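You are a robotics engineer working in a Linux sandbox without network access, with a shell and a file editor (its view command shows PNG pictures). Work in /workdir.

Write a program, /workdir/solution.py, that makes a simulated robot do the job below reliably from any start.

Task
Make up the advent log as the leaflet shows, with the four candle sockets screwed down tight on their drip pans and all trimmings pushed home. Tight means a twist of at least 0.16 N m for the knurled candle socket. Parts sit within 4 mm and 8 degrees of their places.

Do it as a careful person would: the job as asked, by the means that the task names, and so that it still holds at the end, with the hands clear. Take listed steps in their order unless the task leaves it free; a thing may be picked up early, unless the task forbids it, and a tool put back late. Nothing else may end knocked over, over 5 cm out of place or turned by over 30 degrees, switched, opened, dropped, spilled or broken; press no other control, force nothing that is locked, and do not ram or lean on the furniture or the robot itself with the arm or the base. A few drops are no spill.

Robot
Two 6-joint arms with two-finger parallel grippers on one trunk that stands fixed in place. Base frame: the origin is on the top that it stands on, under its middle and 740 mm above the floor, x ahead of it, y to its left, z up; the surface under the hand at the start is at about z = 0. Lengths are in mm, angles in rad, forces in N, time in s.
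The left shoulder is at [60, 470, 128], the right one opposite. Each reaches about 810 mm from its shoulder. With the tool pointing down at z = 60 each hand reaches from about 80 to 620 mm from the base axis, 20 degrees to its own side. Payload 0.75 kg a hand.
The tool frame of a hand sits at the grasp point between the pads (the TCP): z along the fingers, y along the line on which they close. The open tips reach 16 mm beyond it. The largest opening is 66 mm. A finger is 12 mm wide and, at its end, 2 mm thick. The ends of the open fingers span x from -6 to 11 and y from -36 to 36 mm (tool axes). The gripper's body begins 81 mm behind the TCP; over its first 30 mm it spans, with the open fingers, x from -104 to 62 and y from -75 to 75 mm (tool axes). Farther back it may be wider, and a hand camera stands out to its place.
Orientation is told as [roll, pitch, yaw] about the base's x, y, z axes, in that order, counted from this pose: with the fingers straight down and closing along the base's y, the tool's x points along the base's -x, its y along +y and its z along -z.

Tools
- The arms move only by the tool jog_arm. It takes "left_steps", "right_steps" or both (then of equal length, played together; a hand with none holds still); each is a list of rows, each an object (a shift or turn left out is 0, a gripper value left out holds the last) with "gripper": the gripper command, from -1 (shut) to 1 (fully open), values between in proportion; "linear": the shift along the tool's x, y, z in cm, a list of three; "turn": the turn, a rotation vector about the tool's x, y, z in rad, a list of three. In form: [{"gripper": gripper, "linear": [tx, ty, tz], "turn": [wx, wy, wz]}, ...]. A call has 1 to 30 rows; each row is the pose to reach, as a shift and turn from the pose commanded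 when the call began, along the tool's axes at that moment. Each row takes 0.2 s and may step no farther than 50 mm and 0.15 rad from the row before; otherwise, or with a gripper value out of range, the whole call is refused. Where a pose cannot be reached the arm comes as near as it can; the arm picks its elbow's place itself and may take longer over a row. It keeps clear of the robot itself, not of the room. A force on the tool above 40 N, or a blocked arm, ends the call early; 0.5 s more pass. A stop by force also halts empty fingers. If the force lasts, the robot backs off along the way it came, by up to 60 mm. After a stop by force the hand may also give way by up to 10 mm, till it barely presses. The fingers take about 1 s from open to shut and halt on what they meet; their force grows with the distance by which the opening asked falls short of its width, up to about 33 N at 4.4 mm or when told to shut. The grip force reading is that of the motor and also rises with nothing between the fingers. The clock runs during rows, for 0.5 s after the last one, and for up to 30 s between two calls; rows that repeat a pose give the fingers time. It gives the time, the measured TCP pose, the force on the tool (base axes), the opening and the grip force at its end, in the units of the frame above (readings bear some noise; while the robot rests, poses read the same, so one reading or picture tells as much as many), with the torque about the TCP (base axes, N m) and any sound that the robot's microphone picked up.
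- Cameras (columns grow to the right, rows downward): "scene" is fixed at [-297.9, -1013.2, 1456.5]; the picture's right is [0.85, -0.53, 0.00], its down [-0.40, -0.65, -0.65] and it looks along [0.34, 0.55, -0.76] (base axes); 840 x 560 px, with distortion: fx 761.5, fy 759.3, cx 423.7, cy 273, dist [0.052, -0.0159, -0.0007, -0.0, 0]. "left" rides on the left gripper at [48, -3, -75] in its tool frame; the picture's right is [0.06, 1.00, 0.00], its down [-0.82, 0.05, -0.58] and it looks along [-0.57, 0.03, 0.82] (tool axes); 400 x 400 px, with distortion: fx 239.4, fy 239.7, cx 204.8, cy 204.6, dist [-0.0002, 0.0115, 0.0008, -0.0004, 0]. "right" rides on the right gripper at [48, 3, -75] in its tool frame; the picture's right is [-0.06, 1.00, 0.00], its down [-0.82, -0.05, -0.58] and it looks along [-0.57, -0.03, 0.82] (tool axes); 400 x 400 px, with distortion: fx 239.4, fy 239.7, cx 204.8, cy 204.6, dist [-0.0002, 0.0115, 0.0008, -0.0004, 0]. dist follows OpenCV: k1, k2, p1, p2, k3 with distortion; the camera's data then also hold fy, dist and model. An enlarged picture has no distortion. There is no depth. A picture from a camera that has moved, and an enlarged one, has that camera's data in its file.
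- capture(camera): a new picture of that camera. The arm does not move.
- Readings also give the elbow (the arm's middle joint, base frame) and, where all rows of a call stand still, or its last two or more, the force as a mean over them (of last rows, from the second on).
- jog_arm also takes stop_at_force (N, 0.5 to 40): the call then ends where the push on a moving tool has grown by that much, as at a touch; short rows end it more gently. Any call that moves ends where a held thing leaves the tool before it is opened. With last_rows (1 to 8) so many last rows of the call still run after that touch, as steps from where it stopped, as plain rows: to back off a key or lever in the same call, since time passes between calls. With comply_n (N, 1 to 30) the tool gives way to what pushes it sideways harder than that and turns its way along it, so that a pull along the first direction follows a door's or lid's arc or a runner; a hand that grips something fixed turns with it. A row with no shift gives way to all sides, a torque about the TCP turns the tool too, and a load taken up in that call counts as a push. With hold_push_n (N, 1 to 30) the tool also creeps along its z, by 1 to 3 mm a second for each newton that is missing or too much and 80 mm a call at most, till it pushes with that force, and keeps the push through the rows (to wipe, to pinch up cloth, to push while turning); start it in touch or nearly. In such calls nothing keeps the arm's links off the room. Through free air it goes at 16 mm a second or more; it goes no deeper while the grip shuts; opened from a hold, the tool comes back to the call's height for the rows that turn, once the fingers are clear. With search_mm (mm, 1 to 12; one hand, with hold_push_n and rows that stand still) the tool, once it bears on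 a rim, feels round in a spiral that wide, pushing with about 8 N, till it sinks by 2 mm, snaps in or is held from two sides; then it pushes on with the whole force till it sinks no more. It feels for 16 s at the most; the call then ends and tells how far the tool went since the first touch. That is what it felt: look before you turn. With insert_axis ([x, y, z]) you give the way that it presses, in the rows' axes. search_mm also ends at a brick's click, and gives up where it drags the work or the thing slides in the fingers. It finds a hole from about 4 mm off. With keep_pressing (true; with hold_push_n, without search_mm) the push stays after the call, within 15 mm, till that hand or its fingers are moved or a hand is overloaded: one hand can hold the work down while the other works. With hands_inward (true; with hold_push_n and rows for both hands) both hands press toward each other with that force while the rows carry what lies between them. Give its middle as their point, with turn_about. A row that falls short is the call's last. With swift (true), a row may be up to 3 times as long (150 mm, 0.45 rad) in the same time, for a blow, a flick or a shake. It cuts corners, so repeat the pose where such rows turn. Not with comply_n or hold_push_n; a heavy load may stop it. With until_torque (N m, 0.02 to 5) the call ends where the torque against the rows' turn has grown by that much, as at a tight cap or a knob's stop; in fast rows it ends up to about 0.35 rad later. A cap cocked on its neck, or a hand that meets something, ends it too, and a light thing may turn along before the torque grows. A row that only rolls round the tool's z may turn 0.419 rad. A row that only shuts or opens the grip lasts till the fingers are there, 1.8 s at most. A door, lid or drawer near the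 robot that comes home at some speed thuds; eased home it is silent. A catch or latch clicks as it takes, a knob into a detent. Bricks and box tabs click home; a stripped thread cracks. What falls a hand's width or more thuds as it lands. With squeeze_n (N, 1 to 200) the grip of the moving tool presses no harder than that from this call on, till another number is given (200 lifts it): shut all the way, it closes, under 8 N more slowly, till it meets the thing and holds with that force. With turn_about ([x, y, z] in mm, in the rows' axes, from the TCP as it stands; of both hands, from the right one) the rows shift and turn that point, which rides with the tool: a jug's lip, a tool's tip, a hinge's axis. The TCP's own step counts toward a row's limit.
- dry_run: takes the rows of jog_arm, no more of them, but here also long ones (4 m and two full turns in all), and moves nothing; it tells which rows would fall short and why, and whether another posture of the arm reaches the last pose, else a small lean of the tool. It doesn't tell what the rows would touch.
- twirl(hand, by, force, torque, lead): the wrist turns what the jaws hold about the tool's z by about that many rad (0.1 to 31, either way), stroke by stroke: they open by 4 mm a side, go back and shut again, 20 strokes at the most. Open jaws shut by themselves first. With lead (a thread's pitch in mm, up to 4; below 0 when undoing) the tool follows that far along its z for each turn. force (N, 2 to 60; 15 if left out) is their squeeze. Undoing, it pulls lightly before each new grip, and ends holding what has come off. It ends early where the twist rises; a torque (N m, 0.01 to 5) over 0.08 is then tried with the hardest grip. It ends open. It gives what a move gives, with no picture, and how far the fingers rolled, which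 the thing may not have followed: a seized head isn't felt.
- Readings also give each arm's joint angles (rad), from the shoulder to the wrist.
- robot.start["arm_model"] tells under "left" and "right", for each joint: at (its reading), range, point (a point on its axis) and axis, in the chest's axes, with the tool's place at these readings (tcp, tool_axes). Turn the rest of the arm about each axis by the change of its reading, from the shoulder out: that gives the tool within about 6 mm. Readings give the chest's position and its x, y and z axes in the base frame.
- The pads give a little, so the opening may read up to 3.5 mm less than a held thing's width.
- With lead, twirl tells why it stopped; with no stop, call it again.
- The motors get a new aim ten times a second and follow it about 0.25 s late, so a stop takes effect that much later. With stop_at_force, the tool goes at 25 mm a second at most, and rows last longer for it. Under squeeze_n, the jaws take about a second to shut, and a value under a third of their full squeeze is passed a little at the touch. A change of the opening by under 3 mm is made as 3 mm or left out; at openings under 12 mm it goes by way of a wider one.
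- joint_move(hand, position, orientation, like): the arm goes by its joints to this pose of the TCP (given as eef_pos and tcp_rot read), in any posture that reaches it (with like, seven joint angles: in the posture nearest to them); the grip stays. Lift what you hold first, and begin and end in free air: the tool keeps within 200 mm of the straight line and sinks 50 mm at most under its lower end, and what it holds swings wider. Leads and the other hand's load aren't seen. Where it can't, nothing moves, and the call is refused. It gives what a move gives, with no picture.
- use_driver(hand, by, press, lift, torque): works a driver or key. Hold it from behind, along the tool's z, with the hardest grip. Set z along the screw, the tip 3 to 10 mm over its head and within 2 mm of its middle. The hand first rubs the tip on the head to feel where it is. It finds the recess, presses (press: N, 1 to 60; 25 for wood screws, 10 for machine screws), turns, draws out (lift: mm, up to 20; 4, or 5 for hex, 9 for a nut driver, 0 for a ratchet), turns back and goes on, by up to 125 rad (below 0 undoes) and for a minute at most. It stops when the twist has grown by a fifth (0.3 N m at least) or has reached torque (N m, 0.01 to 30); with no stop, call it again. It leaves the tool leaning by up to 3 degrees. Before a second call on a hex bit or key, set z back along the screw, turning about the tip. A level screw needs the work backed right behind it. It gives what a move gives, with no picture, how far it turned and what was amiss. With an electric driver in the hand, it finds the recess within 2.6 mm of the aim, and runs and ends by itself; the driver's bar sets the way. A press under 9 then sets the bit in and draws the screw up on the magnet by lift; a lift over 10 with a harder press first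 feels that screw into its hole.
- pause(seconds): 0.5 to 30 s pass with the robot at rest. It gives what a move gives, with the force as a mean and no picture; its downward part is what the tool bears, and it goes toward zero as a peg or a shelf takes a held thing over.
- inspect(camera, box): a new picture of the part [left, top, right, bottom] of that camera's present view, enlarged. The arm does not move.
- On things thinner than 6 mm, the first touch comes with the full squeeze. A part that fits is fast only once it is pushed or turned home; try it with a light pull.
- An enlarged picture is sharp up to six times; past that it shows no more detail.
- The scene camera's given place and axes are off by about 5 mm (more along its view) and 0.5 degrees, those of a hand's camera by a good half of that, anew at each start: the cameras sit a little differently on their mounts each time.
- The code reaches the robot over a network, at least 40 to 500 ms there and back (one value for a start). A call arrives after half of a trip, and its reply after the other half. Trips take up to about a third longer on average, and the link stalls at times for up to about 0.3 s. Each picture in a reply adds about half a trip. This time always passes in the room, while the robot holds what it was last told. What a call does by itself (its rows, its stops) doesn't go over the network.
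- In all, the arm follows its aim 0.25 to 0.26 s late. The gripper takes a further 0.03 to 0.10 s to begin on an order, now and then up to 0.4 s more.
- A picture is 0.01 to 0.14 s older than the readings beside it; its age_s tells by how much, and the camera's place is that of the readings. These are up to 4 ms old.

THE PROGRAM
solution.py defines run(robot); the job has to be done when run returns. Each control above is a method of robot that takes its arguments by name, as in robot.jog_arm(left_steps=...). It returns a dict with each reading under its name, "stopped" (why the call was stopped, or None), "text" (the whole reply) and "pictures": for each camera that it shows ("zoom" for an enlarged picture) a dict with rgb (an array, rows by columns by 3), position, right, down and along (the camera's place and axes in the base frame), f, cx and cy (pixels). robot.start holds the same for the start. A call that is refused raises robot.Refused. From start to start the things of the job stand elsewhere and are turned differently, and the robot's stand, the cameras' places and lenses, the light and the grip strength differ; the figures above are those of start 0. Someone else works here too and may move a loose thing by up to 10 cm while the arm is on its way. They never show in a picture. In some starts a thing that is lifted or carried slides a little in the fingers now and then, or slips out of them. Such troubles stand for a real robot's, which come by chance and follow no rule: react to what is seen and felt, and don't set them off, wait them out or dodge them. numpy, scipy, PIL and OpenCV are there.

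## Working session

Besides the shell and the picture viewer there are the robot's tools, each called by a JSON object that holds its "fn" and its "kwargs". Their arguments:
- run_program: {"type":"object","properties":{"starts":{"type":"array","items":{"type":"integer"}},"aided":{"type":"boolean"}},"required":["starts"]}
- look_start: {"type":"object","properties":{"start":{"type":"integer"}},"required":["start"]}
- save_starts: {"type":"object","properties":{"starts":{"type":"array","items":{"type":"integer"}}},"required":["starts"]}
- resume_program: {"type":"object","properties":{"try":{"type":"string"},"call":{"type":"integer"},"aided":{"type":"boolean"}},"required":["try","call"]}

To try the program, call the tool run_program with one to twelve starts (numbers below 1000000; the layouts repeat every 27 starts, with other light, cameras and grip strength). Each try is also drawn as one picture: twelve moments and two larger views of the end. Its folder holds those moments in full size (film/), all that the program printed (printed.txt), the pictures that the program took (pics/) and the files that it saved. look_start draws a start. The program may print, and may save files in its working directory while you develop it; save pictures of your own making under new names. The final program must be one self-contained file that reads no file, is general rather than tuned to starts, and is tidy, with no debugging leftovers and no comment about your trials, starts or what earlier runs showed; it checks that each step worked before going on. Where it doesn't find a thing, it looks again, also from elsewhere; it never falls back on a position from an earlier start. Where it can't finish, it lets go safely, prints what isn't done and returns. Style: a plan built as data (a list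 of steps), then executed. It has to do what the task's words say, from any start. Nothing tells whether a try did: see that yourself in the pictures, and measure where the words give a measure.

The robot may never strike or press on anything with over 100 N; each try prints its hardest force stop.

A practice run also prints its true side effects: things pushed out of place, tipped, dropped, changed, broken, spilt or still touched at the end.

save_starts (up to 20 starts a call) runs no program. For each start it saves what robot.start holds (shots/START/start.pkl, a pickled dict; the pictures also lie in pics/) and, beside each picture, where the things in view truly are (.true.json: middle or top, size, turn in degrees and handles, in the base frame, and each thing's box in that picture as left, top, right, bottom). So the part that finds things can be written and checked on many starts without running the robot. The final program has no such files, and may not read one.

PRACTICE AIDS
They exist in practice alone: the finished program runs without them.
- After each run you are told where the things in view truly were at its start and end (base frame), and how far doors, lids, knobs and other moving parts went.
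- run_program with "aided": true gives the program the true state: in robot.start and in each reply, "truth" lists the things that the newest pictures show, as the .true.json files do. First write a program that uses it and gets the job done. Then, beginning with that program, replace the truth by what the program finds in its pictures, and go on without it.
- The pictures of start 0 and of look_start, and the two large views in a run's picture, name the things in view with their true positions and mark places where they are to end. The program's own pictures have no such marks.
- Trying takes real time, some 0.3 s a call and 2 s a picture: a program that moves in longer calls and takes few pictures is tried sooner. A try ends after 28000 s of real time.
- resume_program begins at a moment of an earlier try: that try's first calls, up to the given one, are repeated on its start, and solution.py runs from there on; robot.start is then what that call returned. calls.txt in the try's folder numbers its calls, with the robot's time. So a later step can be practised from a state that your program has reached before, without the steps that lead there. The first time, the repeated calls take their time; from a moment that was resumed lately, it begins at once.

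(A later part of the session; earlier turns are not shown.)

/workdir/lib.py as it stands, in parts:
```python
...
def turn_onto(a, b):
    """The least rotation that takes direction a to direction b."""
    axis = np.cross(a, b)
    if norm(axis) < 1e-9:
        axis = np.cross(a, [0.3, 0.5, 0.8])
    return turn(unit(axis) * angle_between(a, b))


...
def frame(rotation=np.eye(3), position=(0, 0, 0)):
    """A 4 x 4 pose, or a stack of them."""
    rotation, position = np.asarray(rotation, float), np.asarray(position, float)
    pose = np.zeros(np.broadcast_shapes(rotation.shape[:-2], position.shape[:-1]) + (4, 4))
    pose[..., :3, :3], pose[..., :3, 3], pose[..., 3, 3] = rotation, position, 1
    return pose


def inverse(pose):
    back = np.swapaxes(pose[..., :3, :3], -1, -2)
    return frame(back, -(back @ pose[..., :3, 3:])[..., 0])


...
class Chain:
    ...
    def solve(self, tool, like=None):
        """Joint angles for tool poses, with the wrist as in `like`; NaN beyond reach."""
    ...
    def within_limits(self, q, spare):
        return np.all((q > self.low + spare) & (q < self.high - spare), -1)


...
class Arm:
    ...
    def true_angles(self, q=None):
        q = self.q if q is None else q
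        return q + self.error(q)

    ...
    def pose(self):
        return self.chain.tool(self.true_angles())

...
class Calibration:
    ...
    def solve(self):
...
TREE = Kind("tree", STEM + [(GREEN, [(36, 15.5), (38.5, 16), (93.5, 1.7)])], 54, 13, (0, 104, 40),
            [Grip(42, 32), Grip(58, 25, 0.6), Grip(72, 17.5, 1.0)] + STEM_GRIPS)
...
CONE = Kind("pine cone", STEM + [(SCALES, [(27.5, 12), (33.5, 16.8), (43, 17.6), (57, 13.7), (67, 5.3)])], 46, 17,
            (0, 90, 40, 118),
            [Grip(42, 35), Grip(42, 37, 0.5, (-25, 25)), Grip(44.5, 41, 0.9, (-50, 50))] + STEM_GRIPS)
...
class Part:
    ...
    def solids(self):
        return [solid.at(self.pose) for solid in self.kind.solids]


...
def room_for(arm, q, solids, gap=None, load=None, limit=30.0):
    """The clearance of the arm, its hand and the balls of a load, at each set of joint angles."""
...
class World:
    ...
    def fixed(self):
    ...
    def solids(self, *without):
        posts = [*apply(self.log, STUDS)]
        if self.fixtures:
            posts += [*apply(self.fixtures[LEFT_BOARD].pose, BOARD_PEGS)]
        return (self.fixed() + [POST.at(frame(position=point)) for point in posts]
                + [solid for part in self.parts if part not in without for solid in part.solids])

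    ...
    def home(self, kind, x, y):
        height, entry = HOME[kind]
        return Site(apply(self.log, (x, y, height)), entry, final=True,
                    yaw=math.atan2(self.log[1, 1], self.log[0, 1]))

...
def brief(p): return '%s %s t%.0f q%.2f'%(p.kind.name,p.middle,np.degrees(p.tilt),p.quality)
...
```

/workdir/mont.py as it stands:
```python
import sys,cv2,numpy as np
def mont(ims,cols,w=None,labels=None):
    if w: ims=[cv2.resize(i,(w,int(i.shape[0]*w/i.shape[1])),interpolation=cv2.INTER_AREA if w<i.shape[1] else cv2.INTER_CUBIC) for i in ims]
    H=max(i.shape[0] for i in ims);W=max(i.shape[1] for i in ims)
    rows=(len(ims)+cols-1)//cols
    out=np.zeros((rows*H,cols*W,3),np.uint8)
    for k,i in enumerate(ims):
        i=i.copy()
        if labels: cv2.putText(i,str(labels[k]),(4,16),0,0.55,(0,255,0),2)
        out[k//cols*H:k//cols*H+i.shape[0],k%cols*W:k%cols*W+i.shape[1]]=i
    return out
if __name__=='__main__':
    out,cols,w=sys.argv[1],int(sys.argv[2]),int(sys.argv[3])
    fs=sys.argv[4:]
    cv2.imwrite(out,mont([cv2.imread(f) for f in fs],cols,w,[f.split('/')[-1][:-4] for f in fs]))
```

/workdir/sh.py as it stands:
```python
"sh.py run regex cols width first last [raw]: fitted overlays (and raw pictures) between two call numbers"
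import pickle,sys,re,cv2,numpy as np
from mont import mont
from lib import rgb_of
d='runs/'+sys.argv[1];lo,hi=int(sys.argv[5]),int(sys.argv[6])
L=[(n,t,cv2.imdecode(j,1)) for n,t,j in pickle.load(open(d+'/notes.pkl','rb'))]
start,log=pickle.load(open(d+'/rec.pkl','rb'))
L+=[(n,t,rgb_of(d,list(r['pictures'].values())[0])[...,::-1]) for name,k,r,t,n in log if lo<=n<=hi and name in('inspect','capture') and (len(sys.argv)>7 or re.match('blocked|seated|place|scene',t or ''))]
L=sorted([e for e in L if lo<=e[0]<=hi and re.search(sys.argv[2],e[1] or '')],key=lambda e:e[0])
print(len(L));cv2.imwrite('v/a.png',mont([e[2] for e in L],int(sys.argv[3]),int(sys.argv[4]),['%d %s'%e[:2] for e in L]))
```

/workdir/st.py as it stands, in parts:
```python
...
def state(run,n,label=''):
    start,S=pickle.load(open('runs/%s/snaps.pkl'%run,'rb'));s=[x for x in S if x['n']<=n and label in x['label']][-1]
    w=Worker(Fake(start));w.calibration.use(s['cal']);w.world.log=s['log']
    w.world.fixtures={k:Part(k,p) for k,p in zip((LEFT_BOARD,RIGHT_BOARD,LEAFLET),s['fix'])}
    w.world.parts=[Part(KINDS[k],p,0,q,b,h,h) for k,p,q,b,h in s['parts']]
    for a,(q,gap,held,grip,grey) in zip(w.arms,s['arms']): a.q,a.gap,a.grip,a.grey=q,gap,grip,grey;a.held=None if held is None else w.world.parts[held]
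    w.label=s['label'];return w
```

```bash
cd /workdir && python3 sh.py 027_start44 . 6 250 1300 1396 && cat src/e1_parts.py src/e2_fit.py src/e3_survey.py
```

```text
18


# -------------------------------------------------------------------- parts

BRASS, RED, GREEN, SCALES, WOOD, PLANK, PAPER, CREASE = range(8)
NEAR, FAR, ROUND = 1, -1, 0


@dataclass
class Grip:
    """Where a part may be held; one that costs nothing also serves to fit it.

    The fingers close along the part's y, tipped by one of `skews` toward its axis and turned by one of `spins` about it.
    """
    height: float
    width: float
    cost: float = 0.0
    skews: tuple = (0,)
    spins: tuple = (0,)


class Kind:
    """A sort of thing, as convex pieces stacked along its z from the foot: (material, profile or corners).

    `middle` is the height and `size` the radius of its coloured body, `rests` the tilts at which it
    may lie (degrees). A dish is told by its `circles` instead of its outline: (height, radius, the
    half that shows, material).
    """

    def __init__(self, name, pieces, middle=0.0, size=0.0, rests=(), grips=(), seen=None, circles=()):
        self.name, self.middle, self.size, self.rests, self.grips = name, Z * middle, size, rests, grips
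        self.materials = [material for material, _ in pieces]
        self.colour = self.materials[-1]
        fine, coarse = ([rings(shape, count) if len(shape[0]) == 2 else np.array(shape, float) for shape in shapes]
                        for shapes, count in (([seen] if seen else [s for _, s in pieces], 40),
                                              ([s for _, s in pieces], 12)))
        self.pieces, self.solids = fine, [Solid(corners) for corners in coarse]
        self.circles = circles
        self.corners = np.concatenate(coarse)
        self.height = self.corners[:, 2].max()
        self.balls = np.c_[self.corners, np.zeros(len(self.corners))]


def star_point(k, centre=68.0, long=24.0, short=10.3, half=5.0):
    angles = 2 * np.pi * (k + np.array([-0.5, 0, 0.5, 0])) / 5
    return [(r * np.sin(a), y, centre + r * np.cos(a)) for a, r in zip(angles, (short, long, short, 0))
            for y in (-half, half)]


def slab(name, length, width, thickness):
    corners = list(itertools.product((-length / 2, length / 2), (-width / 2, width / 2), (thickness, 0)))
    return Kind(name, [(PLANK, corners)], thickness, seen=corners[::2])


STEM = [(WOOD, [(0, 1.7), (3, 3), (18, 3)]), (WOOD, [(18, 7.4), (27, 7.4)])]
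STEM_GRIPS = [Grip(22, 14.8, 0.6), Grip(10, 6, 1.0)]
STAR_GRIPS = [Grip(height, width, cost, spins=(90, 78, 102, 66, 114, 54, 126))
              for height, width, cost in ((38, 6, 0.6), (22, 14.8, 0.8), (10, 6, 1.2))]
BALL = [(43 - 14.8 * np.cos(a), 14.8 * np.sin(a)) for a in np.linspace(0.2, 3.0, 11)]
PAN = Kind("drip pan", [(BRASS, [(0, 8), (4, 27), (11, 27)])], 6, 27, (0, 30), [Grip(7.5, 54)],
           circles=[(11, 26.7, FAR, BRASS), (11, 26.4, NEAR, CREASE), (4.2, 27, NEAR, CREASE), (3.8, 25, FAR, CREASE),
                    (1.5, 3.35, ROUND, CREASE)])
SOCKET = Kind("socket", [(BRASS, [(0, 8.1), (10.5, 8.1)]), (BRASS, [(10.5, 8.3), (14.3, 13), (23, 13.7), (35, 13.1)])],
              21, 14, (90, 0, 180), [Grip(23, 27.4), Grip(4, 16.2, 0.6), Grip(17.5, 35, 0.3, (-90, 90))])
CANDLE = Kind("candle", [(RED, [(0, 10.5), (91.5, 10.5), (102, 1.5)])], 58, 11, (0, 90),
              [Grip(56, 21), Grip(80, 21, 0.6), Grip(14, 21, 1.0)])
TREE = Kind("tree", STEM + [(GREEN, [(36, 15.5), (38.5, 16), (93.5, 1.7)])], 54, 13, (0, 104, 40),
            [Grip(42, 32), Grip(58, 25, 0.6), Grip(72, 17.5, 1.0)] + STEM_GRIPS)
STAR = Kind("star", STEM + [(WOOD, [(27, 3), (58, 3)])] + [(BRASS, star_point(k)) for k in range(5)], 68, 14,
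            (0, 92, 40), [Grip(70, 10)] + STAR_GRIPS)
CONE = Kind("pine cone", STEM + [(SCALES, [(27.5, 12), (33.5, 16.8), (43, 17.6), (57, 13.7), (67, 5.3)])], 46, 17,
            (0, 90, 40, 118),
            [Grip(42, 35), Grip(42, 37, 0.5, (-25, 25)), Grip(44.5, 41, 0.9, (-50, 50))] + STEM_GRIPS)
BAUBLE = Kind("bauble", STEM + [(RED, BALL)], 43, 14, (0, 73, 40),
              [Grip(43, 29.6), Grip(43, 29.6, 0.4, (-22, 22, -44, 44))] + STEM_GRIPS)
FLOWER = Kind("poinsettia", STEM + [(RED, [(35, 6), (41, 23.6), (48, 13)])], 42, 22, (0, 58, 150, 180),
              [Grip(41, 50)] + STEM_GRIPS)
STOCK = {PAN: 4, SOCKET: 4, CANDLE: 4, TREE: 2, STAR: 1, CONE: 2, BAUBLE: 2, FLOWER: 1}
LEFT_BOARD, RIGHT_BOARD = slab("left board", 275, 192, 18), slab("right board", 275, 168, 18)
CARD = [(x, y, z) for x, z in ((0, 0), (148.5, 258)) for y in (-210, 210)]
LEAFLET = Kind("leaflet", [(PAPER, CARD + [(x + 5, y, z) for x, y, z in CARD]),
                           (PAPER, [(x, y, z) for x, z in ((0, 0), (148.5, 258), (200, 0)) for y in (-120, 120)])], seen=CARD)


@dataclass(eq=False)
class Part:
    """A thing in its pose. It is `sure` once it has been seen from close by, and has a `home` once it is fitted."""
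    kind: Kind
    pose: np.ndarray
    score: float = 0.0
    quality: float = 0.0
    bias: float = 0.0
    sure: bool = False
    home: bool = False
    stuck: int = 0

    @property
    def middle(self):
        return apply(self.pose, self.kind.middle)

    @property
    def foot(self):
        return self.pose[:3, 3]

    @property
    def axis(self):
        return self.pose[:3, 2]

    @property
    def tilt(self):
        return angle_between(self.axis, Z)

    @property
    def solids(self):
        return [solid.at(self.pose) for solid in self.kind.solids]


# ------------------------------------------------------------------- seeing

def ramp(values, low, high):
    return np.clip((values - low) / (high - low), 0, 1)


def blur(image, sigma):
    return cv2.GaussianBlur(image, (0, 0), max(sigma, 0.3))


def grey_of(views):
    """The colour cast of a camera, from the grey table top in its pictures."""
    logs = np.log(np.concatenate([view.rgb[:140:4, ::4].reshape(-1, 3) for view in views]) + 4.0)
    ratios = -np.diff(logs[(logs.min(1) > 4.2) & (logs.max(1) < 5.4)], axis=1)
    ratios = ratios[(ratios[:, 1] < np.percentile(ratios[:, 1], 15) + 0.12) & (ratios[:, 0] < 0.4)]
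    return np.median(ratios, 0)


def tints(logs, view):
    """Red over green, and green over blue, without the camera's cast."""
    return np.moveaxis(-np.diff(logs, axis=2) - view.arm.grey, 2, 0).astype("f")


def roughness(grey, scale):
    """Texture that runs both ways, so that plain edges do not count."""
    down, across = np.gradient(blur(grey, 0.45 * scale) * max(scale, 1))
    xx, yy, xy = (blur(product, max(2.2 * scale, 1.6)) for product in (across ** 2, down ** 2, across * down))
    return np.sqrt(np.maximum((xx + yy) / 2 - np.hypot((xx - yy) / 2, xy), 0)) / np.clip(scale / 1.3, 0.55, 1)


def materials(view, distance):
    """For each pixel: its tones, and how much it looks like each material (0 to 255)."""
    if view.maps is None:
        scale = float(view.f / distance)
        rgb = blur(view.rgb.astype("f"), max(0.6, 0.15 * scale))
        logs, soft = np.log(rgb + 6), np.log(blur(rgb, 0.8 * scale) + 6)
        (warm, yellow), (soft_warm, soft_yellow) = tints(logs, view), tints(soft, view)
        gleam = cv2.morphologyEx(logs[..., 1], cv2.MORPH_TOPHAT, disc(3 * scale + 2))
        brass = np.maximum.reduce([ramp(yellow, 0.48, 0.72), ramp(rgb[..., 1], 236, 248),
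                                   ramp(yellow - 1.5 * warm, 0.2, 0.35) * ramp(rgb[..., 0], 170, 220),
                                   ramp(gleam, 0.1, 0.25) * ramp(rgb[..., 1], 140, 180)])
        red = ramp(warm - yellow, 0.1, 0.28) * ramp(warm, 0.15, 0.3)
        green = ramp(-soft_warm, 0.03, 0.16)
        scales = (ramp(roughness(logs[..., 1], scale), 0.04, 0.085) * (1 - ramp(soft_yellow, 0.2, 0.36))
                  * (1 - blur(red, 0.8 * scale)) * (1 - green) * (1 - ramp(soft[..., 1], 4.9, 5.2)))
        scales = cv2.erode(blur(ramp(scales, 0.1, 0.7).astype("f"), 0.8 * scale), disc(14 * scale))
        scales = cv2.dilate(scales, disc(11.5 * scale))
        wood = ramp(yellow, 0.1, 0.2) * ramp(warm, 0.04, 0.11) * (1 - ramp(yellow, 0.7, 0.9)) * (1 - red)
        paper = (1 - ramp(yellow, 0.12, 0.25)) * ramp(logs[..., 1], 4.6, 5.0)
        tones = np.dstack([logs.mean(2), 2.5 * warm, 2.5 * yellow])
        view.maps = tones, (255 * np.array([brass, red, green, scales, wood, wood, paper, wood]) + 0.5).astype("u1")
    return view.maps


def circle_points(kind, pose, view, spacing):
    """Points on those edges of a dish that show: places, normals in the picture, materials."""
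    eye, found = apply(inverse(pose), view.pose[:3, 3]), []
    for height, radius, half, material in kind.circles:
        points = rings([(height, radius)], int(2 * np.pi * radius / spacing) + 12)
        facing = np.sum(points[:, :2] * (eye - points)[:, :2], 1)
        shows = half * facing >= 0
        if material == CREASE and height < kind.height and half != NEAR:
            rim = points + (eye - points) * (kind.height - height) / max(eye[2] - height, 1.0)
            shows &= norm(rim[:, :2]) < norm(kind.corners[:, :2]).max() - 2
        pixels = view.project(apply(pose, points))
        normals = unit((np.roll(pixels, -1, 0) - np.roll(pixels, 1, 0))[:, ::-1] * (-1, 1))
        found.append((apply(pose, points[shows]), normals[shows], np.full(shows.sum(), material)))
    return [np.concatenate(column) for column in zip(*found)]


def silhouette_points(kind, pose, view, spacing):
    """Points on the outlines of a part's pieces that its other pieces leave free."""
    eye = apply(inverse(pose), view.pose[:3, 3])
    step = spacing * view.f / norm(eye - kind.middle)
    hulls, found = [], []
    for piece in kind.pieces:
        places = apply(pose, piece)
        pixels = view.project(places)
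        order = cv2.convexHull(pixels.astype("f"), returnPoints=False)[:, 0]
        order = np.r_[order, order[0]]
        edges = np.diff(pixels[order], axis=0)
        run = np.r_[0, np.cumsum(norm(edges))]
        count = int(np.clip(run[-1] / step, 3, 400))
        at = (np.arange(count) + 0.5) * run[-1] / count
        edge = np.searchsorted(run, at) - 1
        share = ((at - run[edge]) / (run[edge + 1] - run[edge]))[:, None]
        normals = unit(edges[:, ::-1] * (1, -1))
        hulls.append((normals, np.sum(normals * pixels[order[:-1]], 1)))
        found.append((places[order[edge]] * (1 - share) + places[order[edge + 1]] * share, normals[edge]))
    owner = np.repeat(np.arange(len(found)), [len(places) for places, _ in found])
    places, normals = (np.concatenate(column) for column in zip(*found))
    pixels, material = view.project(places), np.array(kind.materials)[owner]
    seen = np.ones(len(places), bool)
    for j, (sides, offsets) in enumerate(hulls):
        inside = ((pixels + normals * 0.5 * step / spacing) @ sides.T < offsets).all(1) & (owner != j)
        low, high = kind.pieces[j][:, 2].min(), kind.pieces[j][:, 2].max()
        nearer = np.where(owner < j, eye[2] > low, eye[2] < high)
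        seen &= ~(inside & (nearer | (material == kind.materials[j])))
    return places[seen], normals[seen], material[seen]


def outline(kind, pose, view, solids, spacing):
    """Points on the visible edges of a part: places, pixels, outward normals, materials."""
    places, normals, material = (circle_points if kind.circles else silhouette_points)(kind, pose, view, spacing)
    pixels = view.project(places)
    seen = np.all((pixels > 2) & (pixels < len(view.rgb) - 3), 1)
    if seen.any():
        seen[seen] = ~hidden(places[seen], view.pose[:3, 3], solids, -0.5)
    return places[seen], pixels[seen], normals[seen], material[seen]


def edge_evidence(view, distance, pixels, normals, material, reach):
    """For each outline point: how far out along its normal the best edge lies (mm), and how good it is."""
    tones, layers = materials(view, distance)
    scale, step = view.f / distance, reach / 8
    narrow, middling, wide = (int(np.clip(round(max(mm, px / scale) / step), least, 24))
                              for mm, px, least in ((0.7, 1.3, 2), (1.5, 2.5, 3), (3.0, 3.5, 4)))
    offsets = (np.arange(-8 - wide, 8 + wide) + 0.5) * step
    lines = (pixels[:, None] + normals[:, None] * offsets[:, None] * scale).astype("f")
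    samples = np.zeros(lines.shape[:2] + (4,), "f")
    samples[..., 1:] = cv2.remap(tones, lines, None, cv2.INTER_LINEAR, borderMode=cv2.BORDER_REPLICATE)
    for m in np.unique(material):
        samples[material == m, :, 0] = cv2.remap(layers[m], lines[material == m], None, cv2.INTER_LINEAR) / 255
    total = np.cumsum(np.concatenate([0 * samples[:, :1], samples], 1), 1)

    def mean(width):
        return (total[:, wide + width:wide + width + 17] - total[:, wide:wide + 17]) / width

    inner, outer = ramp(mean(-wide)[..., 0], 0.15, 0.7), mean(middling)[..., 0]
    contrast = norm((mean(narrow) - mean(-narrow))[..., 1:])
    contrast = np.where((material == SCALES)[:, None], 0.6, contrast / (contrast + 0.3))
    plain = np.isin(material, (WOOD, PAPER))[:, None]
    evidence = inner * np.where(plain, 0.2 * (1 - outer) + 0.8 * contrast, (1 - 0.7 * outer) * (0.4 + 0.7 * contrast))
    evidence = np.where((material == CREASE)[:, None], contrast - 0.3, evidence - np.where(plain, 0.18, 0.25))
    best = (evidence[:, 1:-1] - 0.1 * (np.arange(-7, 8) / 8) ** 2).argmax(1) + 1
    before, peak, after = (evidence[np.arange(len(best)), best + k] for k in (-1, 0, 1))
    fine = np.clip(0.5 * (after - before) / np.maximum(2 * peak - before - after, 1e-3), -1, 1)
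    return (best - 8 + fine) * step, peak


def in_the_way(view, point, solids):
    solids = list(solids) + finger_solids(view.tool, view.gap)
    return [solid for solid in solids if solid.hides(point[None], view.pose[:3, 3], 50.0)[0]]


def fit(part, scenes, reaches, freedom=(8, 8, 8, 0.4, 0.4, 0.4), spacing=2.0, play=0.7, axes=np.eye(3)):
    """Fit a part's outline to pictures; `scenes` pairs each with the solids that may hide the part.

    `freedom` is how far the part may shift along and turn about `axes`, `play` how far each picture may be off (mm).
    """
    kind, count = part.kind, 6 + 2 * len(scenes)
    centred = frame(position=kind.middle)
    pose, slips = part.pose @ centred, np.zeros((len(scenes), 2))
    anchor, both = pose, np.kron(np.eye(2), axes)
    stiffness = np.diag(1 / np.square(np.r_[freedom, np.repeat(play * np.ones(len(scenes)), 2)]))
    stiffness[:6, :6] = both @ stiffness[:6, :6] @ both.T
    for reach in reaches:
        table = [np.zeros((0, count + 4))]
        for k, (view, solids) in enumerate(scenes):
            places, pixels, normals, material = outline(kind, pose @ inverse(centred), view, solids, spacing)
            if len(places) < 3:
                continue
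            local = (places - view.pose[:3, 3]) @ view.pose[:3, :3]
            depth = local[:, 2].mean()
            miss, good = edge_evidence(view, depth, pixels + slips[k] * view.f / depth, normals, material, reach)
            push = np.c_[normals, -np.sum(normals * local[:, :2], 1) / local[:, 2]] @ view.pose[:3, :3].T
            ragged = (material == kind.colour) & (kind in (TREE, CONE, FLOWER))
            table.append(np.c_[push, np.cross(places - pose[:3, 3], push), np.kron(np.eye(len(scenes))[k], normals),
                               miss, good, np.where(ragged, 8.0, 1.0), 0.2 * (material == WOOD)])
        table = np.concatenate(table)
        rows, (miss, good, rough, doubt) = table[:, :count], table[:, count:].T
        drift = np.r_[pose[:3, 3] - anchor[:3, 3], turn_vector(pose[:3, :3] @ anchor[:3, :3].T), slips.ravel()]
        change = np.zeros(count)
        for tight in (1.0, 0.5, 0.25):
            spread = (tight * reach) ** 2 + 0.1 * rough
            weight = np.maximum(good, 0) * spacing / (spread + (miss - rows @ change) ** 2) / 3
            change = np.linalg.solve((rows.T * weight) @ rows + stiffness, (rows.T * weight) @ miss - stiffness @ drift)
        pose, slips = nudged(pose, change), slips + change[6:].reshape(-1, 2)
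    agreement = np.where(good > 0, good / (1 + (miss - rows @ change) ** 2 / rough), good).sum() - doubt.sum()
    return Part(kind, pose @ inverse(centred), agreement * spacing / len(scenes), agreement / (len(good) + 5))


# ------------------------------------------------------------------ finding

UPRIGHT = (6, 6, 6, 1e-3, 1e-3, 0.4)
LEVELS = np.array([10.0, 25, 40, 55, 70])


def unhidden(view):
    """Which pixels the fingers leave free."""
    free = np.ones(view.rgb.shape[:2], "u1")
    for finger in finger_solids(view.tool, view.gap):
        corners = np.clip(view.project(finger.corners), -2e4, 2e4)
        cv2.fillConvexPoly(free, cv2.convexHull(corners.astype("i")), 0)
    return cv2.erode(free, disc(7)).astype("f")


def colour_votes(views, grid):
    """For each point of a grid: how much it looks like brass, red, green and scales in the pictures."""
    total, weights = np.zeros(grid.shape[:-1] + (4,), "f"), np.full(grid.shape[:-1], 0.3, "f")
    for view in views:
        layers, free = np.dstack(materials(view, view.pose[2, 3])[1][:4]), unhidden(view)
        for level, points in enumerate(grid):
            pixels = view.project(points).astype("f")
            weight = cv2.remap(free, pixels, None, cv2.INTER_NEAREST) * unit(view.pose[:3, 3] - points)[..., 2] ** 3
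            total[level] += cv2.remap(layers, pixels, None, cv2.INTER_LINEAR) * weight[..., None] / 255
            weights[level] += weight
    return total / weights[..., None]


def scenes_of(point, views, solids, most=5):
    """The pictures that show a point best, each with the solids that may hide things near it."""
    ranked = []
    for view in views:
        pixel, line = view.project(point), view.pose[:3, 3] - point
        if np.all((pixel > 15) & (pixel < len(view.rgb) - 15)):
            near = in_the_way(view, point, solids)
            if not hidden(point[None], view.pose[:3, 3], [solid for solid in near if solid.distance(point) > 0])[0]:
                ranked.append((norm(line) / view.f / (0.5 + unit(line)[2]), view, near))
    return [entry[1:] for entry in sorted(ranked, key=lambda entry: entry[0])[:most]]


def upright(part):
    rotation = turn_onto(part.axis, Z) @ part.pose[:3, :3]
    return Part(part.kind, frame(rotation, part.middle - part.kind.middle), part.score, part.quality)


def refine(part, scenes, reaches=(4, 3, 2, 1.5), spacing=1.5):
    """Fit closely; what is nearly upright is taken to stand straight."""
    part = fit(part, scenes, reaches, spacing=spacing)
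    if part.tilt < (0.4 if part.kind is CONE else 0.12):
        part = fit(upright(part), scenes, reaches[-2:], UPRIGHT, spacing)
    return part


def credit(part, solids):
    """The score of a fit, less for floating in the air or sinking into what bears it."""
    corners = apply(part.pose, part.kind.corners)
    gap = clearance(corners[None], 0.0, solids)[0]
    if part.tilt < 0.3 and part.kind not in (PAN, SOCKET):
        gap = max(gap, min(gap + 18, part.foot[2], 0))
    return part.score - abs(part.score) * min(0.5, 0.06 * max(abs(gap) - 3, 0)) + 3.0 * (part.tilt < 0.3)


def recognise(kind, point, scenes, solids):
    """The best fit of a kind near a point, out of all the ways in which it may rest."""
    tries = []
    for tilt in kind.rests:
        count = (25 if tilt > 60 else 8) if kind is STAR else 10 if tilt % 180 else 1
        for yaw in np.arange(count) * (2 if tilt else 1) * np.pi / count:
            rotation = turn(Z * yaw) @ turn(X * rad(tilt))
            tries.append(Part(kind, frame(rotation, point - rotation @ kind.middle)))
    for reaches, keep in (((10, 7), 8), ((6, 4), 3), ((4, 3), 1)):
        tries = [fit(part, scenes[:3 if keep > 3 else None], reaches, (8, 8, 8, 0.1, 0.1, 0.3), 3.0) for part in tries]
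        tries = sorted(tries, key=lambda part: -credit(part, solids))[:keep]
    return refine(tries[0], scenes, (3, 2.5, 2), 2.0)


def find_parts(kinds, views, solids, known, centre, reach):
    """Whatever looks like one of these kinds, within `reach` of `centre` and apart from the known parts."""
    xs, ys = (np.arange(c - r, c + r, 4.0) for c, r in zip(centre, reach))
    grid = np.stack(np.meshgrid(xs, ys, LEVELS, indexing="ij"), -1).transpose(2, 0, 1, 3)
    votes = colour_votes(views, grid)
    for solid in solids + [solid for part in known for solid in part.solids]:
        near = np.all((grid > solid.low - 6) & (grid < solid.high + 6), -1)
        near[near] = solid.distance(grid[near]) < 3
        votes[near] = 0
    found = []
    for kind in kinds:
        soft = np.array([blur(level[..., kind.colour], kind.size / 8) for level in votes])
        best = soft.max(0)
        peaks = np.argwhere((best == ndimage.maximum_filter(best, 7)) & (best > 0.2))
        for i, j in sorted(peaks, key=lambda peak: -best[tuple(peak)])[:14]:
            point = grid[soft[:, i, j].argmax(), i, j]
            scenes = scenes_of(point, views, solids)
            if len(scenes) > 1:
                part = recognise(kind, point, scenes, solids)
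                free = min(solid.distance(part.middle) for solid in solids) > -8
                if free and part.quality > 0.05 and norm((part.middle - point)[:2]) < 30:
                    share = credit(part, solids) / part.score
                    found.append(Part(kind, part.pose, part.score * share, part.quality * min(share, 1)))
    return found


def sift(found, known, refuted):
    """Add to the known parts the best account of each other thing, up to the stock of each kind.

    `refuted` lists parts that a closer look has not borne out.
    """
    def trust(part):
        return 0.4 ** sum(other.kind is part.kind and norm(other.middle - part.middle) < 25 for other in refuted)

    apart, chosen = [], list(known)
    for part in sorted(found, key=lambda part: -part.score * trust(part)):
        if not any(overlap(part, other) for other in apart + known):
            apart.append(part)
    for part in sorted(apart, key=lambda part: -part.quality * part.score * trust(part) ** 2):
        if sum(other.kind is part.kind for other in chosen) < STOCK[part.kind]:
            chosen.append(part)
    return chosen


def overlap(part, other):
    return min(min(solid.distance(a.middle) for solid in b.solids) for a, b in ((part, other), (other, part))) < 4


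def find_fixture(kind, x, y, views):
    """Where a board or the leaflet stands, not far from (x, y)."""
    part = Part(kind, flat(x, y, 0))
    scenes = [(view, finger_solids(view.tool, view.gap)) for view in views
              if apply(inverse(view.pose) @ part.pose, kind.corners)[:, 2].min() > 30]
    tries = [fit(Part(kind, flat(x + dx, y + dy, 0)), scenes, (40, 30, 20, 12, 8, 5, 3, 3),
                 (50, 50, 0.01, 1e-4, 1e-4, 0.15), 8.0, 1.0) for dx, dy in ((0, 0), (-40, 40), (40, 40), (40, -40), (-40, -40))]
    return max(tries, key=lambda part: part.score)
```

View /workdir/v/a.png

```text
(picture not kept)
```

```bash
cd /workdir && cat st.py replay.py && grep -h "press" runs/027_start*/log.txt | grep -c click; grep -h "press" runs/027_start47/log.txt | cut -c1-120 | head -40
```

```text
"load a snapshot into the present library"
from replay import *
import lib
KINDS={k.name:k for k in STOCK}
def state(run,n,label=''):
    start,S=pickle.load(open('runs/%s/snaps.pkl'%run,'rb'));s=[x for x in S if x['n']<=n and label in x['label']][-1]
    w=Worker(Fake(start));w.calibration.use(s['cal']);w.world.log=s['log']
    w.world.fixtures={k:Part(k,p) for k,p in zip((LEFT_BOARD,RIGHT_BOARD,LEAFLET),s['fix'])}
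    w.world.parts=[Part(KINDS[k],p,0,q,b,h,h) for k,p,q,b,h in s['parts']]
    for a,(q,gap,held,grip,grey) in zip(w.arms,s['arms']): a.q,a.gap,a.grip,a.grey=q,gap,grip,grey;a.held=None if held is None else w.world.parts[held]
    w.label=s['label'];return w
"dev: rebuild arms and views from a recording"
import pickle,sys
from lib import *
from mont import mont
np.set_printoptions(precision=2,suppress=True,linewidth=200)
class Fake:
    def __init__(s,start): s.start=start
def load(path,keep=lambda tag,n:True):
    start,log=pickle.load(open(path+'/rec.pkl','rb'))
    rb=Fake(start);arms={n:Arm(rb,n) for n in SIDES};views=[]
    for name,k,r,tag,n in log:
        for a in arms.values():
            if a.name+'_joint angles' in r: a.read(r)
        if name=='inspect' and k['camera'] in arms and keep(tag,n):
            r['pictures']['zoom']['rgb']=rgb_of(path.removesuffix('/s'),r['pictures']['zoom']);a=arms[k['camera']];v=View(r['pictures']['zoom'],a);v.tag=tag;v.n=n;v.reply=a.reply;v.pic=r['pictures']['zoom'];v.box=k['box'];views.append(v)
    return start,log,arms,views
def calibrated(path):
    import os
    start,log,arms,views=load(path);c=Calibration(arms.values());f=path+'/cal.pkl'
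    if os.path.exists(f): c.values=pickle.load(open(f,'rb'));c.use(c.values)
    else:
        for v in views:
            if v.tag=='cal': v.place();c.add(v)
        solve=c.solve;c.solve=lambda:0
        for v in views:
            if v.tag=='survey': v.place();c.add(v)
        solve();pickle.dump(c.values,open(f,'wb'))
    for v in views: v.place()
    return start,log,arms,views,c
KN={'pan':PAN,'socket':SOCKET,'candle':CANDLE,'tree':TREE,'star':STAR,'cone':CONE,'bauble':BAUBLE,'poinsettia':FLOWER}
def greys(arms,views):
    for a in arms.values():
        vs=[v for v in views if v.arm is a and v.tag in('cal','survey')]
        if vs: a.grey=grey_of(vs)
def draw(v,parts,solids=(),col=(0,255,0)):
    im=np.ascontiguousarray(v.rgb[...,::-1])
    for p in parts:
        for u in outline(p.kind,p.pose,v,in_the_way(v,p.middle,solids),1.5)[1]: cv2.circle(im,np.round(u*8).astype(int),7,col,-1,cv2.LINE_AA,3)
    return im
class Tape:
    "feeds recorded replies back, in order"
    class Refused(Exception): pass
    def __init__(s,path): s.start,s.log=pickle.load(open(path+'/rec.pkl','rb'));s.i=0;s.tag=None;s.truth=s.start.get('truth')
    def __getattr__(s,name):
        def f(**k):
            e=s.log[s.i];s.i+=1;assert e[0]==name,(e[0],name,s.i);s.truth=e[2].get('truth',s.truth);return e[2]
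        return f
0
818 1516s   press 8 [-1.   1.2  7.5] F [-7.9  8.5 -0.2] gap 31.2 
819 1517s   press 15.0 [-1.2  1.4  4.1] F [-2.9  2.8 10.4] gap 31.2 
820 1519s   press 15.0 [-0.7  0.9  4. ] F [ 4.  -3.8 20.5] gap 31.2 
821 1520s   press 19.5 [-0.4  1.3 -1.7] F [-1.   1.3 14.3] gap 28.9 
822 1522s   press 19.5 [-0.4  1.3 -1.8] F [ 1.6 -2.5 23.8] gap 28.9 
909 1676s   press 8 [-1.1  4.2  6.7] F [-10.7  11.7  -2.7] gap 9.5 
910 1677s   press 8.0 [-0.9  3.8  4.1] F [ 3.  -2.4  3.4] gap 9.5 
911 1679s   press 15.0 [-0.9  3.1 -0.2] F [-3.5  2.7  6.7] gap 9.5 
912 1680s   press 15.0 [-1.2  3.  -0.2] F [ 1.6  0.1 13.4] gap 9.5 
913 1682s   press 22.0 [-1.2  4.4 -5. ] F [ 6.6 -8.5 19.5] gap 9.5 
1002 1847s   press 8 [-0.3 -0.4  8.1] F [-0.6 -0.9  2.1] gap 31.5 
1003 1849s   press 15.0 [-1.2 -0.9  3. ] F [-3.3 -1.8  8.7] gap 31.5 
1004 1850s   press 15.0 [-0.6 -0.2  2.6] F [ 3.8  3.2 17.8] gap 31.5 
1005 1852s   press 22.0 [-1.  -0.  -0.5] F [-5.5 -6.7 17.9] gap 30.4 
1006 1853s   press 22.0 [-1.   0.  -0.5] F [-1.6 -1.3 23.2] gap 30.4 
1070 1965s   press 8 [-0.8 -0.4  0.5] F [-2.  -0.3  8.3] gap 27.7 
1071 1966s   press 15.0 [-1.6 -0.5 -1.6] F [-2.9 -0.6 12.8] gap 27.0 
1072 1968s   press 22.0 [-1.1 -0.9 -2. ] F [-0.2 -2.  24.8] gap 26.6 
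1115 2042s   press 8 [ 4.8 -0.7  7.8] F [13.6 24.6  7.4] gap 35.0 
1116 2044s   press 8.0 [ 4.7 -0.5  7.6] F [11.4 21.8  8.9] gap 35.0 
1117 2045s   press 15.0 [ 2.5 -2.4  5.9] F [ 4.9 12.   9.3] gap 35.0 
1118 2047s   press 22.0 [-3.2 -8.1 -4.2] F [ 5.6  9.7 17.7] gap 30.0 
1163 2128s   press 8 [-0.7 -1.3  6.6] F [ -4.7 -15.7  -1.2] gap 23.6 
1164 2130s   press 8.0 [-0.3  0.3  3.5] F [1.5 3.4 3.3] gap 23.6 
1165 2131s   press 8.0 [-0.5  0.2  1.4] F [-0.9  0.4  6.4] gap 23.9 
1166 2133s   press 15.0 [-0.7  0.3  0.9] F [-0.9  0.3 17. ] gap 23.9 
1167 2134s   press 22.0 [-0.3  0.6  1. ] F [-1.2 -4.4 21.5] gap 23.9 
1168 2136s   press 25.5 [-0.5  0.5  1. ] F [-3.2 -5.1 27.7] gap 23.9 
1219 2221s   press 8 [-2.6  0.   7.6] F [-6.4 -5.9  4.2] gap 35.7 
1220 2222s   press 15.0 [-2.4  0.8  6.3] F [-4.  -3.1 10.7] gap 35.7 
1221 2224s   press 22.0 [-2.9  1.   1.5] F [-1.9  2.9 15.2] gap 35.7 
1222 2225s   press 22.0 [-2.8  1.9 -1. ] F [ 0.3  5.9 19.7] gap 35.7 
1223 2227s   press 27.3 [-3.6  0.8 -7.5] F [ 1.   6.3 18.9] gap 35.7 
1263 2296s   press 8 [-3.2 -0.6  4.1] F [-4.3 -5.3  0.4] gap 27.4 
1264 2297s   press 8.0 [-3.3 -0.3  1.7] F [-2.  -0.9  3.5] gap 27.4 
1265 2299s   press 15.0 [-1.8  0.8 -0.3] F [ 0.3  3.3 14.3] gap 27.0 
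1266 2300s   press 22.0 [-1.4  0.6 -1.3] F [ 1.1  2.9 24.5] gap 26.6 
1333 2426s   press 8 [0.2 3.9 7. ] F [-6.5 10.5  2.2] gap 19.4 
1334 2428s   press 15.0 [-0.5  4.4  5.9] F [-0.4  0.4 12.4] gap 19.4 
1335 2429s   press 22.0 [-1.9  6.   2.5] F [  8.1 -11.6  19.4] gap 19.8 
```

```bash
cd /workdir && grep -h "observe \(pine\|tree\|bauble\|star\|poins\)" runs/027_start*/log.txt | awk '{for(i=1;i<=NF;i++) if($i ~ /^q-?[0-9]/) q=$i; print $4, substr(q,2)}' | sort | awk '{a[$1]=a[$1]" "$2} END{for(k in a) print k, a[k]}'; for s in 27 44 51; do grep -B3 -h "too askew" runs/027_start$s/log.txt | cut -c1-200; done
```

```text
star  -0.03 0.00 0.03 0.04 0.04 0.18 0.20 0.20 0.21 0.22 0.22 0.23 0.25 0.25 0.25 0.25 0.25 0.25 0.25 0.25 0.26 0.26 0.26 0.26 0.26 0.26 0.26 0.26 0.27 0.27 0.28 0.28 0.28 0.29 0.29 0.30 0.31 0.32 0.32 0.32 0.33 0.33 0.33 0.35 0.36 0.36 0.36 0.37 0.38 0.39 0.39 0.40 0.41
pine  0.01 0.04 0.05 0.05 0.06 0.06 0.06 0.06 0.06 0.06 0.07 0.07 0.08 0.08 0.09 0.09 0.09 0.09 0.09 0.09 0.09 0.10 0.10 0.10 0.11 0.11 0.12 0.12 0.12 0.12 0.12 0.12 0.12 0.13 0.13 0.13 0.13 0.13 0.13 0.13 0.14 0.14 0.14 0.14 0.14 0.14 0.15 0.15 0.15 0.15 0.15 0.15 0.16 0.16 0.16 0.16 0.16 0.16 0.16 0.16 0.16 0.16 0.16 0.16 0.16 0.16 0.17 0.17 0.17 0.17 0.17 0.17 0.17 0.17 0.18 0.18 0.18 0.18 0.18 0.18 0.19 0.19 0.19 0.19 0.19 0.19 0.19 0.19 0.20 0.20 0.20 0.20 0.20 0.20 0.20 0.21 0.21 0.21 0.21 0.22 0.23 0.27
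bauble  0.12 0.20 0.25 0.25 0.26 0.26 0.27 0.27 0.27 0.27 0.27 0.27 0.28 0.28 0.28 0.28 0.29 0.29 0.29 0.30 0.31 0.31 0.31 0.32 0.33 0.33 0.33 0.33 0.33 0.34 0.35 0.37 0.37 0.38 0.38 0.39 0.42
tree  0.02 0.02 0.04 0.05 0.05 0.10 0.11 0.13 0.14 0.15 0.15 0.16 0.16 0.16 0.16 0.16 0.17 0.18 0.18 0.18 0.19 0.19 0.19 0.20 0.20 0.20 0.20 0.20 0.21 0.21 0.21 0.22 0.22 0.22 0.22 0.23 0.23 0.23 0.23 0.23 0.23 0.24 0.24 0.24 0.25 0.25 0.25 0.26 0.26 0.26 0.26 0.26 0.26 0.26 0.26 0.27 0.27 0.27 0.27 0.27 0.27 0.27 0.28 0.28 0.28 0.29 0.29 0.29 0.29 0.29 0.29 0.30 0.30 0.30 0.30 0.30 0.31 0.31 0.31 0.31 0.31 0.31 0.32 0.32 0.32 0.33 0.33 0.33 0.33 0.33 0.34 0.34 0.35 0.35 0.35 0.35 0.37 0.37 0.37 0.37 0.38 0.38 0.39 0.40
poinsettia  0.01 0.05 0.05 0.05 0.06 0.07 0.07 0.08 0.08 0.09 0.10 0.10 0.11 0.12 0.12 0.12 0.13 0.14 0.14 0.14 0.15 0.16 0.18 0.19 0.19 0.20 0.20 0.20 0.21
785 1471s   lifted [ 0.2 -0.7 26.7] gap 28.1 F [-0.8  0.2 -5.5]
794 1483s    reg [0. 0.] 0.00 [[[-0.6, 0.1]], [[1.1, 0.5]]]
794 1483s   observe bauble [326.9 188.7  93.5] t30 q0.12 foot change [-18.1 -10.7   6.1] axis change 29.5 at [-18.6 -10.4  20.6]
794 1483s  TROUBLE the bauble sits too askew in the fingers
1310 2430s   lifted [-0.5 -0.1 23.8] gap 35.4 F [-0.1  0.7 -6.5]
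1322 2448s    reg [0. 0.] 0.00 [[[-0.8, 0.2], [-0.7, 0.3]], [[0.1, -0.2]]]
1322 2448s   observe pine cone [325.6 -88.7  94.7] t2 q0.09 foot change [-0.6 -0.2 -1.5] axis change 1.6 at [-0.  -0.3 12.6]
1322 2448s  TROUBLE the pine cone sits too askew in the fingers
966 1646s   lifted [-0.2 -0.1 24.7] gap 31.0 F [-1.6  0.3 -5.6]
975 1659s    reg [0. 0.] 0.00 [[[0.3, 0.3], [0.3, 0.2]], [[-0.6, -0.6], [-0.8, -0.4]]]
975 1659s   observe tree [419.5 108.6 106.4] t1 q0.31 foot change [-0.4 -1.6  6.1] axis change 0.6 at [-1.  -3.7 16.1]
975 1659s  TROUBLE the tree sits too askew in the fingers
```

```bash
cd /workdir && cat src/b_solids.py && cat > t.py <<'E'
from st import *
for run,n,site in (('027_start44',1322,(CONE,-50,-100)),('027_start51',975,(TREE,50,100))):
    w=state(run,n,'TROUBLE');print(w.label)
    arm=[a for a in w.arms if a.held][0];part=arm.held
    s=w.world.home(*site)
    R=turn_onto(part.axis,Z)@part.pose[:3,:3]
    tool=frame(R,s.point)@inverse(arm.grip)
    q=arm.chain.solve(tool,arm.true_angles());print(q,arm.chain.low,arm.chain.high,arm.chain.within_limits(q,0.03))
    sol=w.world.solids(part)
    print(room_for(arm,q,sol),'gap',arm.gap)
    for p in w.world.parts:
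        if p is not part:
            r=room_for(arm,q,p.solids)[0]
            if r<10: print(brief(p),r,p.home)
    print('fixed',[(i,room_for(arm,q,[x])[0].round(1)) for i,x in enumerate(w.world.fixed()) if room_for(arm,q,[x])[0]<10])
    print(arm.grip)
E
python3 t.py
```

```text
# ------------------------------------------------------------------ solids

class Solid:
    """A convex body: its corners, and the planes that bound it."""

    def __init__(self, corners, planes=None):
        self.corners = np.asarray(corners, float)
        self.planes = np.unique(ConvexHull(self.corners).equations.round(4), axis=0) if planes is None else planes
        self.low, self.high = self.corners.min(0), self.corners.max(0)

    def at(self, pose):
        return Solid(apply(pose, self.corners), self.planes @ inverse(pose))

    def distance(self, points):
        return (points @ self.planes[:, :3].T + self.planes[:, 3]).max(-1)

    def hides(self, points, eyes, margin=0.0):
        """Which lines from the points to the eyes pass through the body."""
        start = points @ self.planes[:, :3].T + self.planes[:, 3] - margin
        rate = (eyes - points) @ self.planes[:, :3].T
        with np.errstate(divide="ignore", invalid="ignore"):
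            crossing = -start / rate
        enter = np.where(rate < 0, crossing, 0).max(-1)
        return np.maximum(enter, 0) < np.minimum(np.where(rate >= 0, crossing, 1).min(-1), 1)


def block(low, high):
    return Solid(list(itertools.product(*zip(low, high))))


def rings(profile, count):
    """Points of a body of revolution, from (height, radius) pairs."""
    angles = np.linspace(0, 2 * np.pi, count, endpoint=False)
    return np.concatenate([np.stack([r * np.cos(angles), r * np.sin(angles), np.full(count, float(z))], 1)
                           for z, r in profile])


def fill(low, high, radius):
    """Balls (x, y, z, radius) that fill a box."""
    axes = [np.linspace(a + radius, b - radius, max(2, math.ceil((b - a) / radius / 1.6))) if b - a > 2.01 * radius
            else [(a + b) / 2] for a, b in zip(low, high)]
    return np.array([[*centre, 1.1 * radius] for centre in itertools.product(*axes)])


FINGER_SECTIONS = np.array([[16, -3, 9, 0, 2.5], [-40, -28, 26, 4, 23], [-53, -33, 28, 5, 25], [-78, -25, 20, 5, 25]])
BODY_BOXES = (((-32, -75, -100), (14, 75, -76), 12), ((-40, -22, -225), (22, 22, -98), 22),
              ((-115, -32, -135), (-50, 32, -90), 16), ((14, -10, -95), (62, 10, -73), 10))


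def finger_balls():
    balls, z = [], 16.0
    while z > -70:
        left, right, inner, outer = (np.interp(-z, -FINGER_SECTIONS[:, 0], column) for column in FINGER_SECTIONS.T[1:])
        radius = max((outer - inner) / 2, 1.6)
        balls.append(fill((left, inner, z - 2 * radius), (right, inner + 2 * radius, z), radius))
        z -= 1.5 * radius
    return np.concatenate(balls)


FINGER_BALLS = finger_balls()
BODY_BALLS = np.concatenate([fill(*box) for box in BODY_BOXES])
FINGERS = [Solid([(x, side * y, z) for z, *sizes in FINGER_SECTIONS for x in sizes[:2] for y in sizes[2:]])
           for side in (1, -1)]
BODY = [block(low, high) for low, high, _ in BODY_BOXES]
FOREARM = Solid(rings([(-40, 36), (340, 36)], 8))
FINGER_SIDES = np.repeat([1, -1, 0], [len(FINGER_BALLS), len(FINGER_BALLS), len(BODY_BALLS)])


def hand_balls(gap):
    finger = FINGER_BALLS + (0, gap / 2, 0, 0)
    return np.concatenate([finger, finger * (1, -1, 1, 1), BODY_BALLS])


def finger_solids(tool, gap):
    return [finger.at(tool @ frame(position=Y * side * gap / 2)) for finger, side in zip(FINGERS, (1, -1))]


def clearance(points, radii, solids, limit=30.0):
    """The least gap between each set of balls and the solids, up to a limit."""
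    gaps = np.full(points.shape[:-2], limit).reshape(-1)
    radii = np.broadcast_to(radii, points.shape[:-1]).ravel()
    count, points = points.shape[-2], points.reshape(-1, 3)
    bottoms = points[:, 2] - radii - limit
    for solid in solids:
        near = np.flatnonzero(bottoms < solid.high[2])
        for k in (1, 0):
            middle, half = (solid.high[k] + solid.low[k]) / 2, (solid.high[k] - solid.low[k]) / 2
            near = near[np.abs(points[near, k] - middle) < half + radii[near] + limit]
        if len(near):
            np.minimum.at(gaps, near // count, solid.distance(points[near]) - radii[near])
    return gaps


def hidden(points, eyes, solids, margin=0.0):
    points, eyes = np.broadcast_arrays(points, eyes)
    low, high = np.minimum(points, eyes).min(0), np.maximum(points, eyes).max(0)
    result = np.zeros(len(points), bool)
    for solid in solids:
        if np.all(solid.low - margin < high) and np.all(solid.high + margin > low):
            result |= solid.hides(points, eyes, margin)
    return result


def camera_pose(eye, target, top, raised=0.0):
    """A camera at `eye` that shows `target` so many rad above the picture's middle."""
    along = unit(np.subtract(target, eye))
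    down = -unit(top - along * np.sum(along * top, -1)[..., None])
    return frame(np.stack([np.cross(down, along), down, along], -1) @ turn(X * -raised), eye)
1322 2448s  TROUBLE the pine cone sits too askew in the fingers
[ 0.97  0.67  1.13 -0.03  1.62 -0.01] [-3.05 -1.82  0.03 -3.05 -1.83 -3.05] [3.05 1.22 3.11 3.05 2.2  3.05] True
[-5.37] gap 34.9
star [426.13  13.21  86.15] t0 q0.31 -5.370720194307616 True
fixed []
[[-0.96  0.01  0.28 -7.19]
 [ 0.01  1.   -0.02  0.38]
 [-0.28 -0.01 -0.96 44.74]
 [ 0.    0.    0.    1.  ]]
975 1659s  TROUBLE the tree sits too askew in the fingers
[0.97 0.86 0.94 0.21 0.71 2.83] [-3.05 -1.82  0.03 -3.05 -1.83 -3.05] [3.05 1.22 3.11 3.05 2.2  3.05] True
[-11.97] gap 31.0
drip pan [378.22  60.91  42.25] t0 q0.41 9.395045356939207 True
socket [377.69 -39.16  57.78] t0 q0.37 -11.965792366356688 True
socket [377.26  60.61  57.64] t0 q0.33 1.5306544283273542 True
fixed [(7, np.float64(4.7))]
[[ -0.79  -0.     0.62 -19.98]
 [ -0.01   1.    -0.01   0.21]
 [ -0.62  -0.01  -0.79  31.19]
 [  0.     0.     0.     1.  ]]
```

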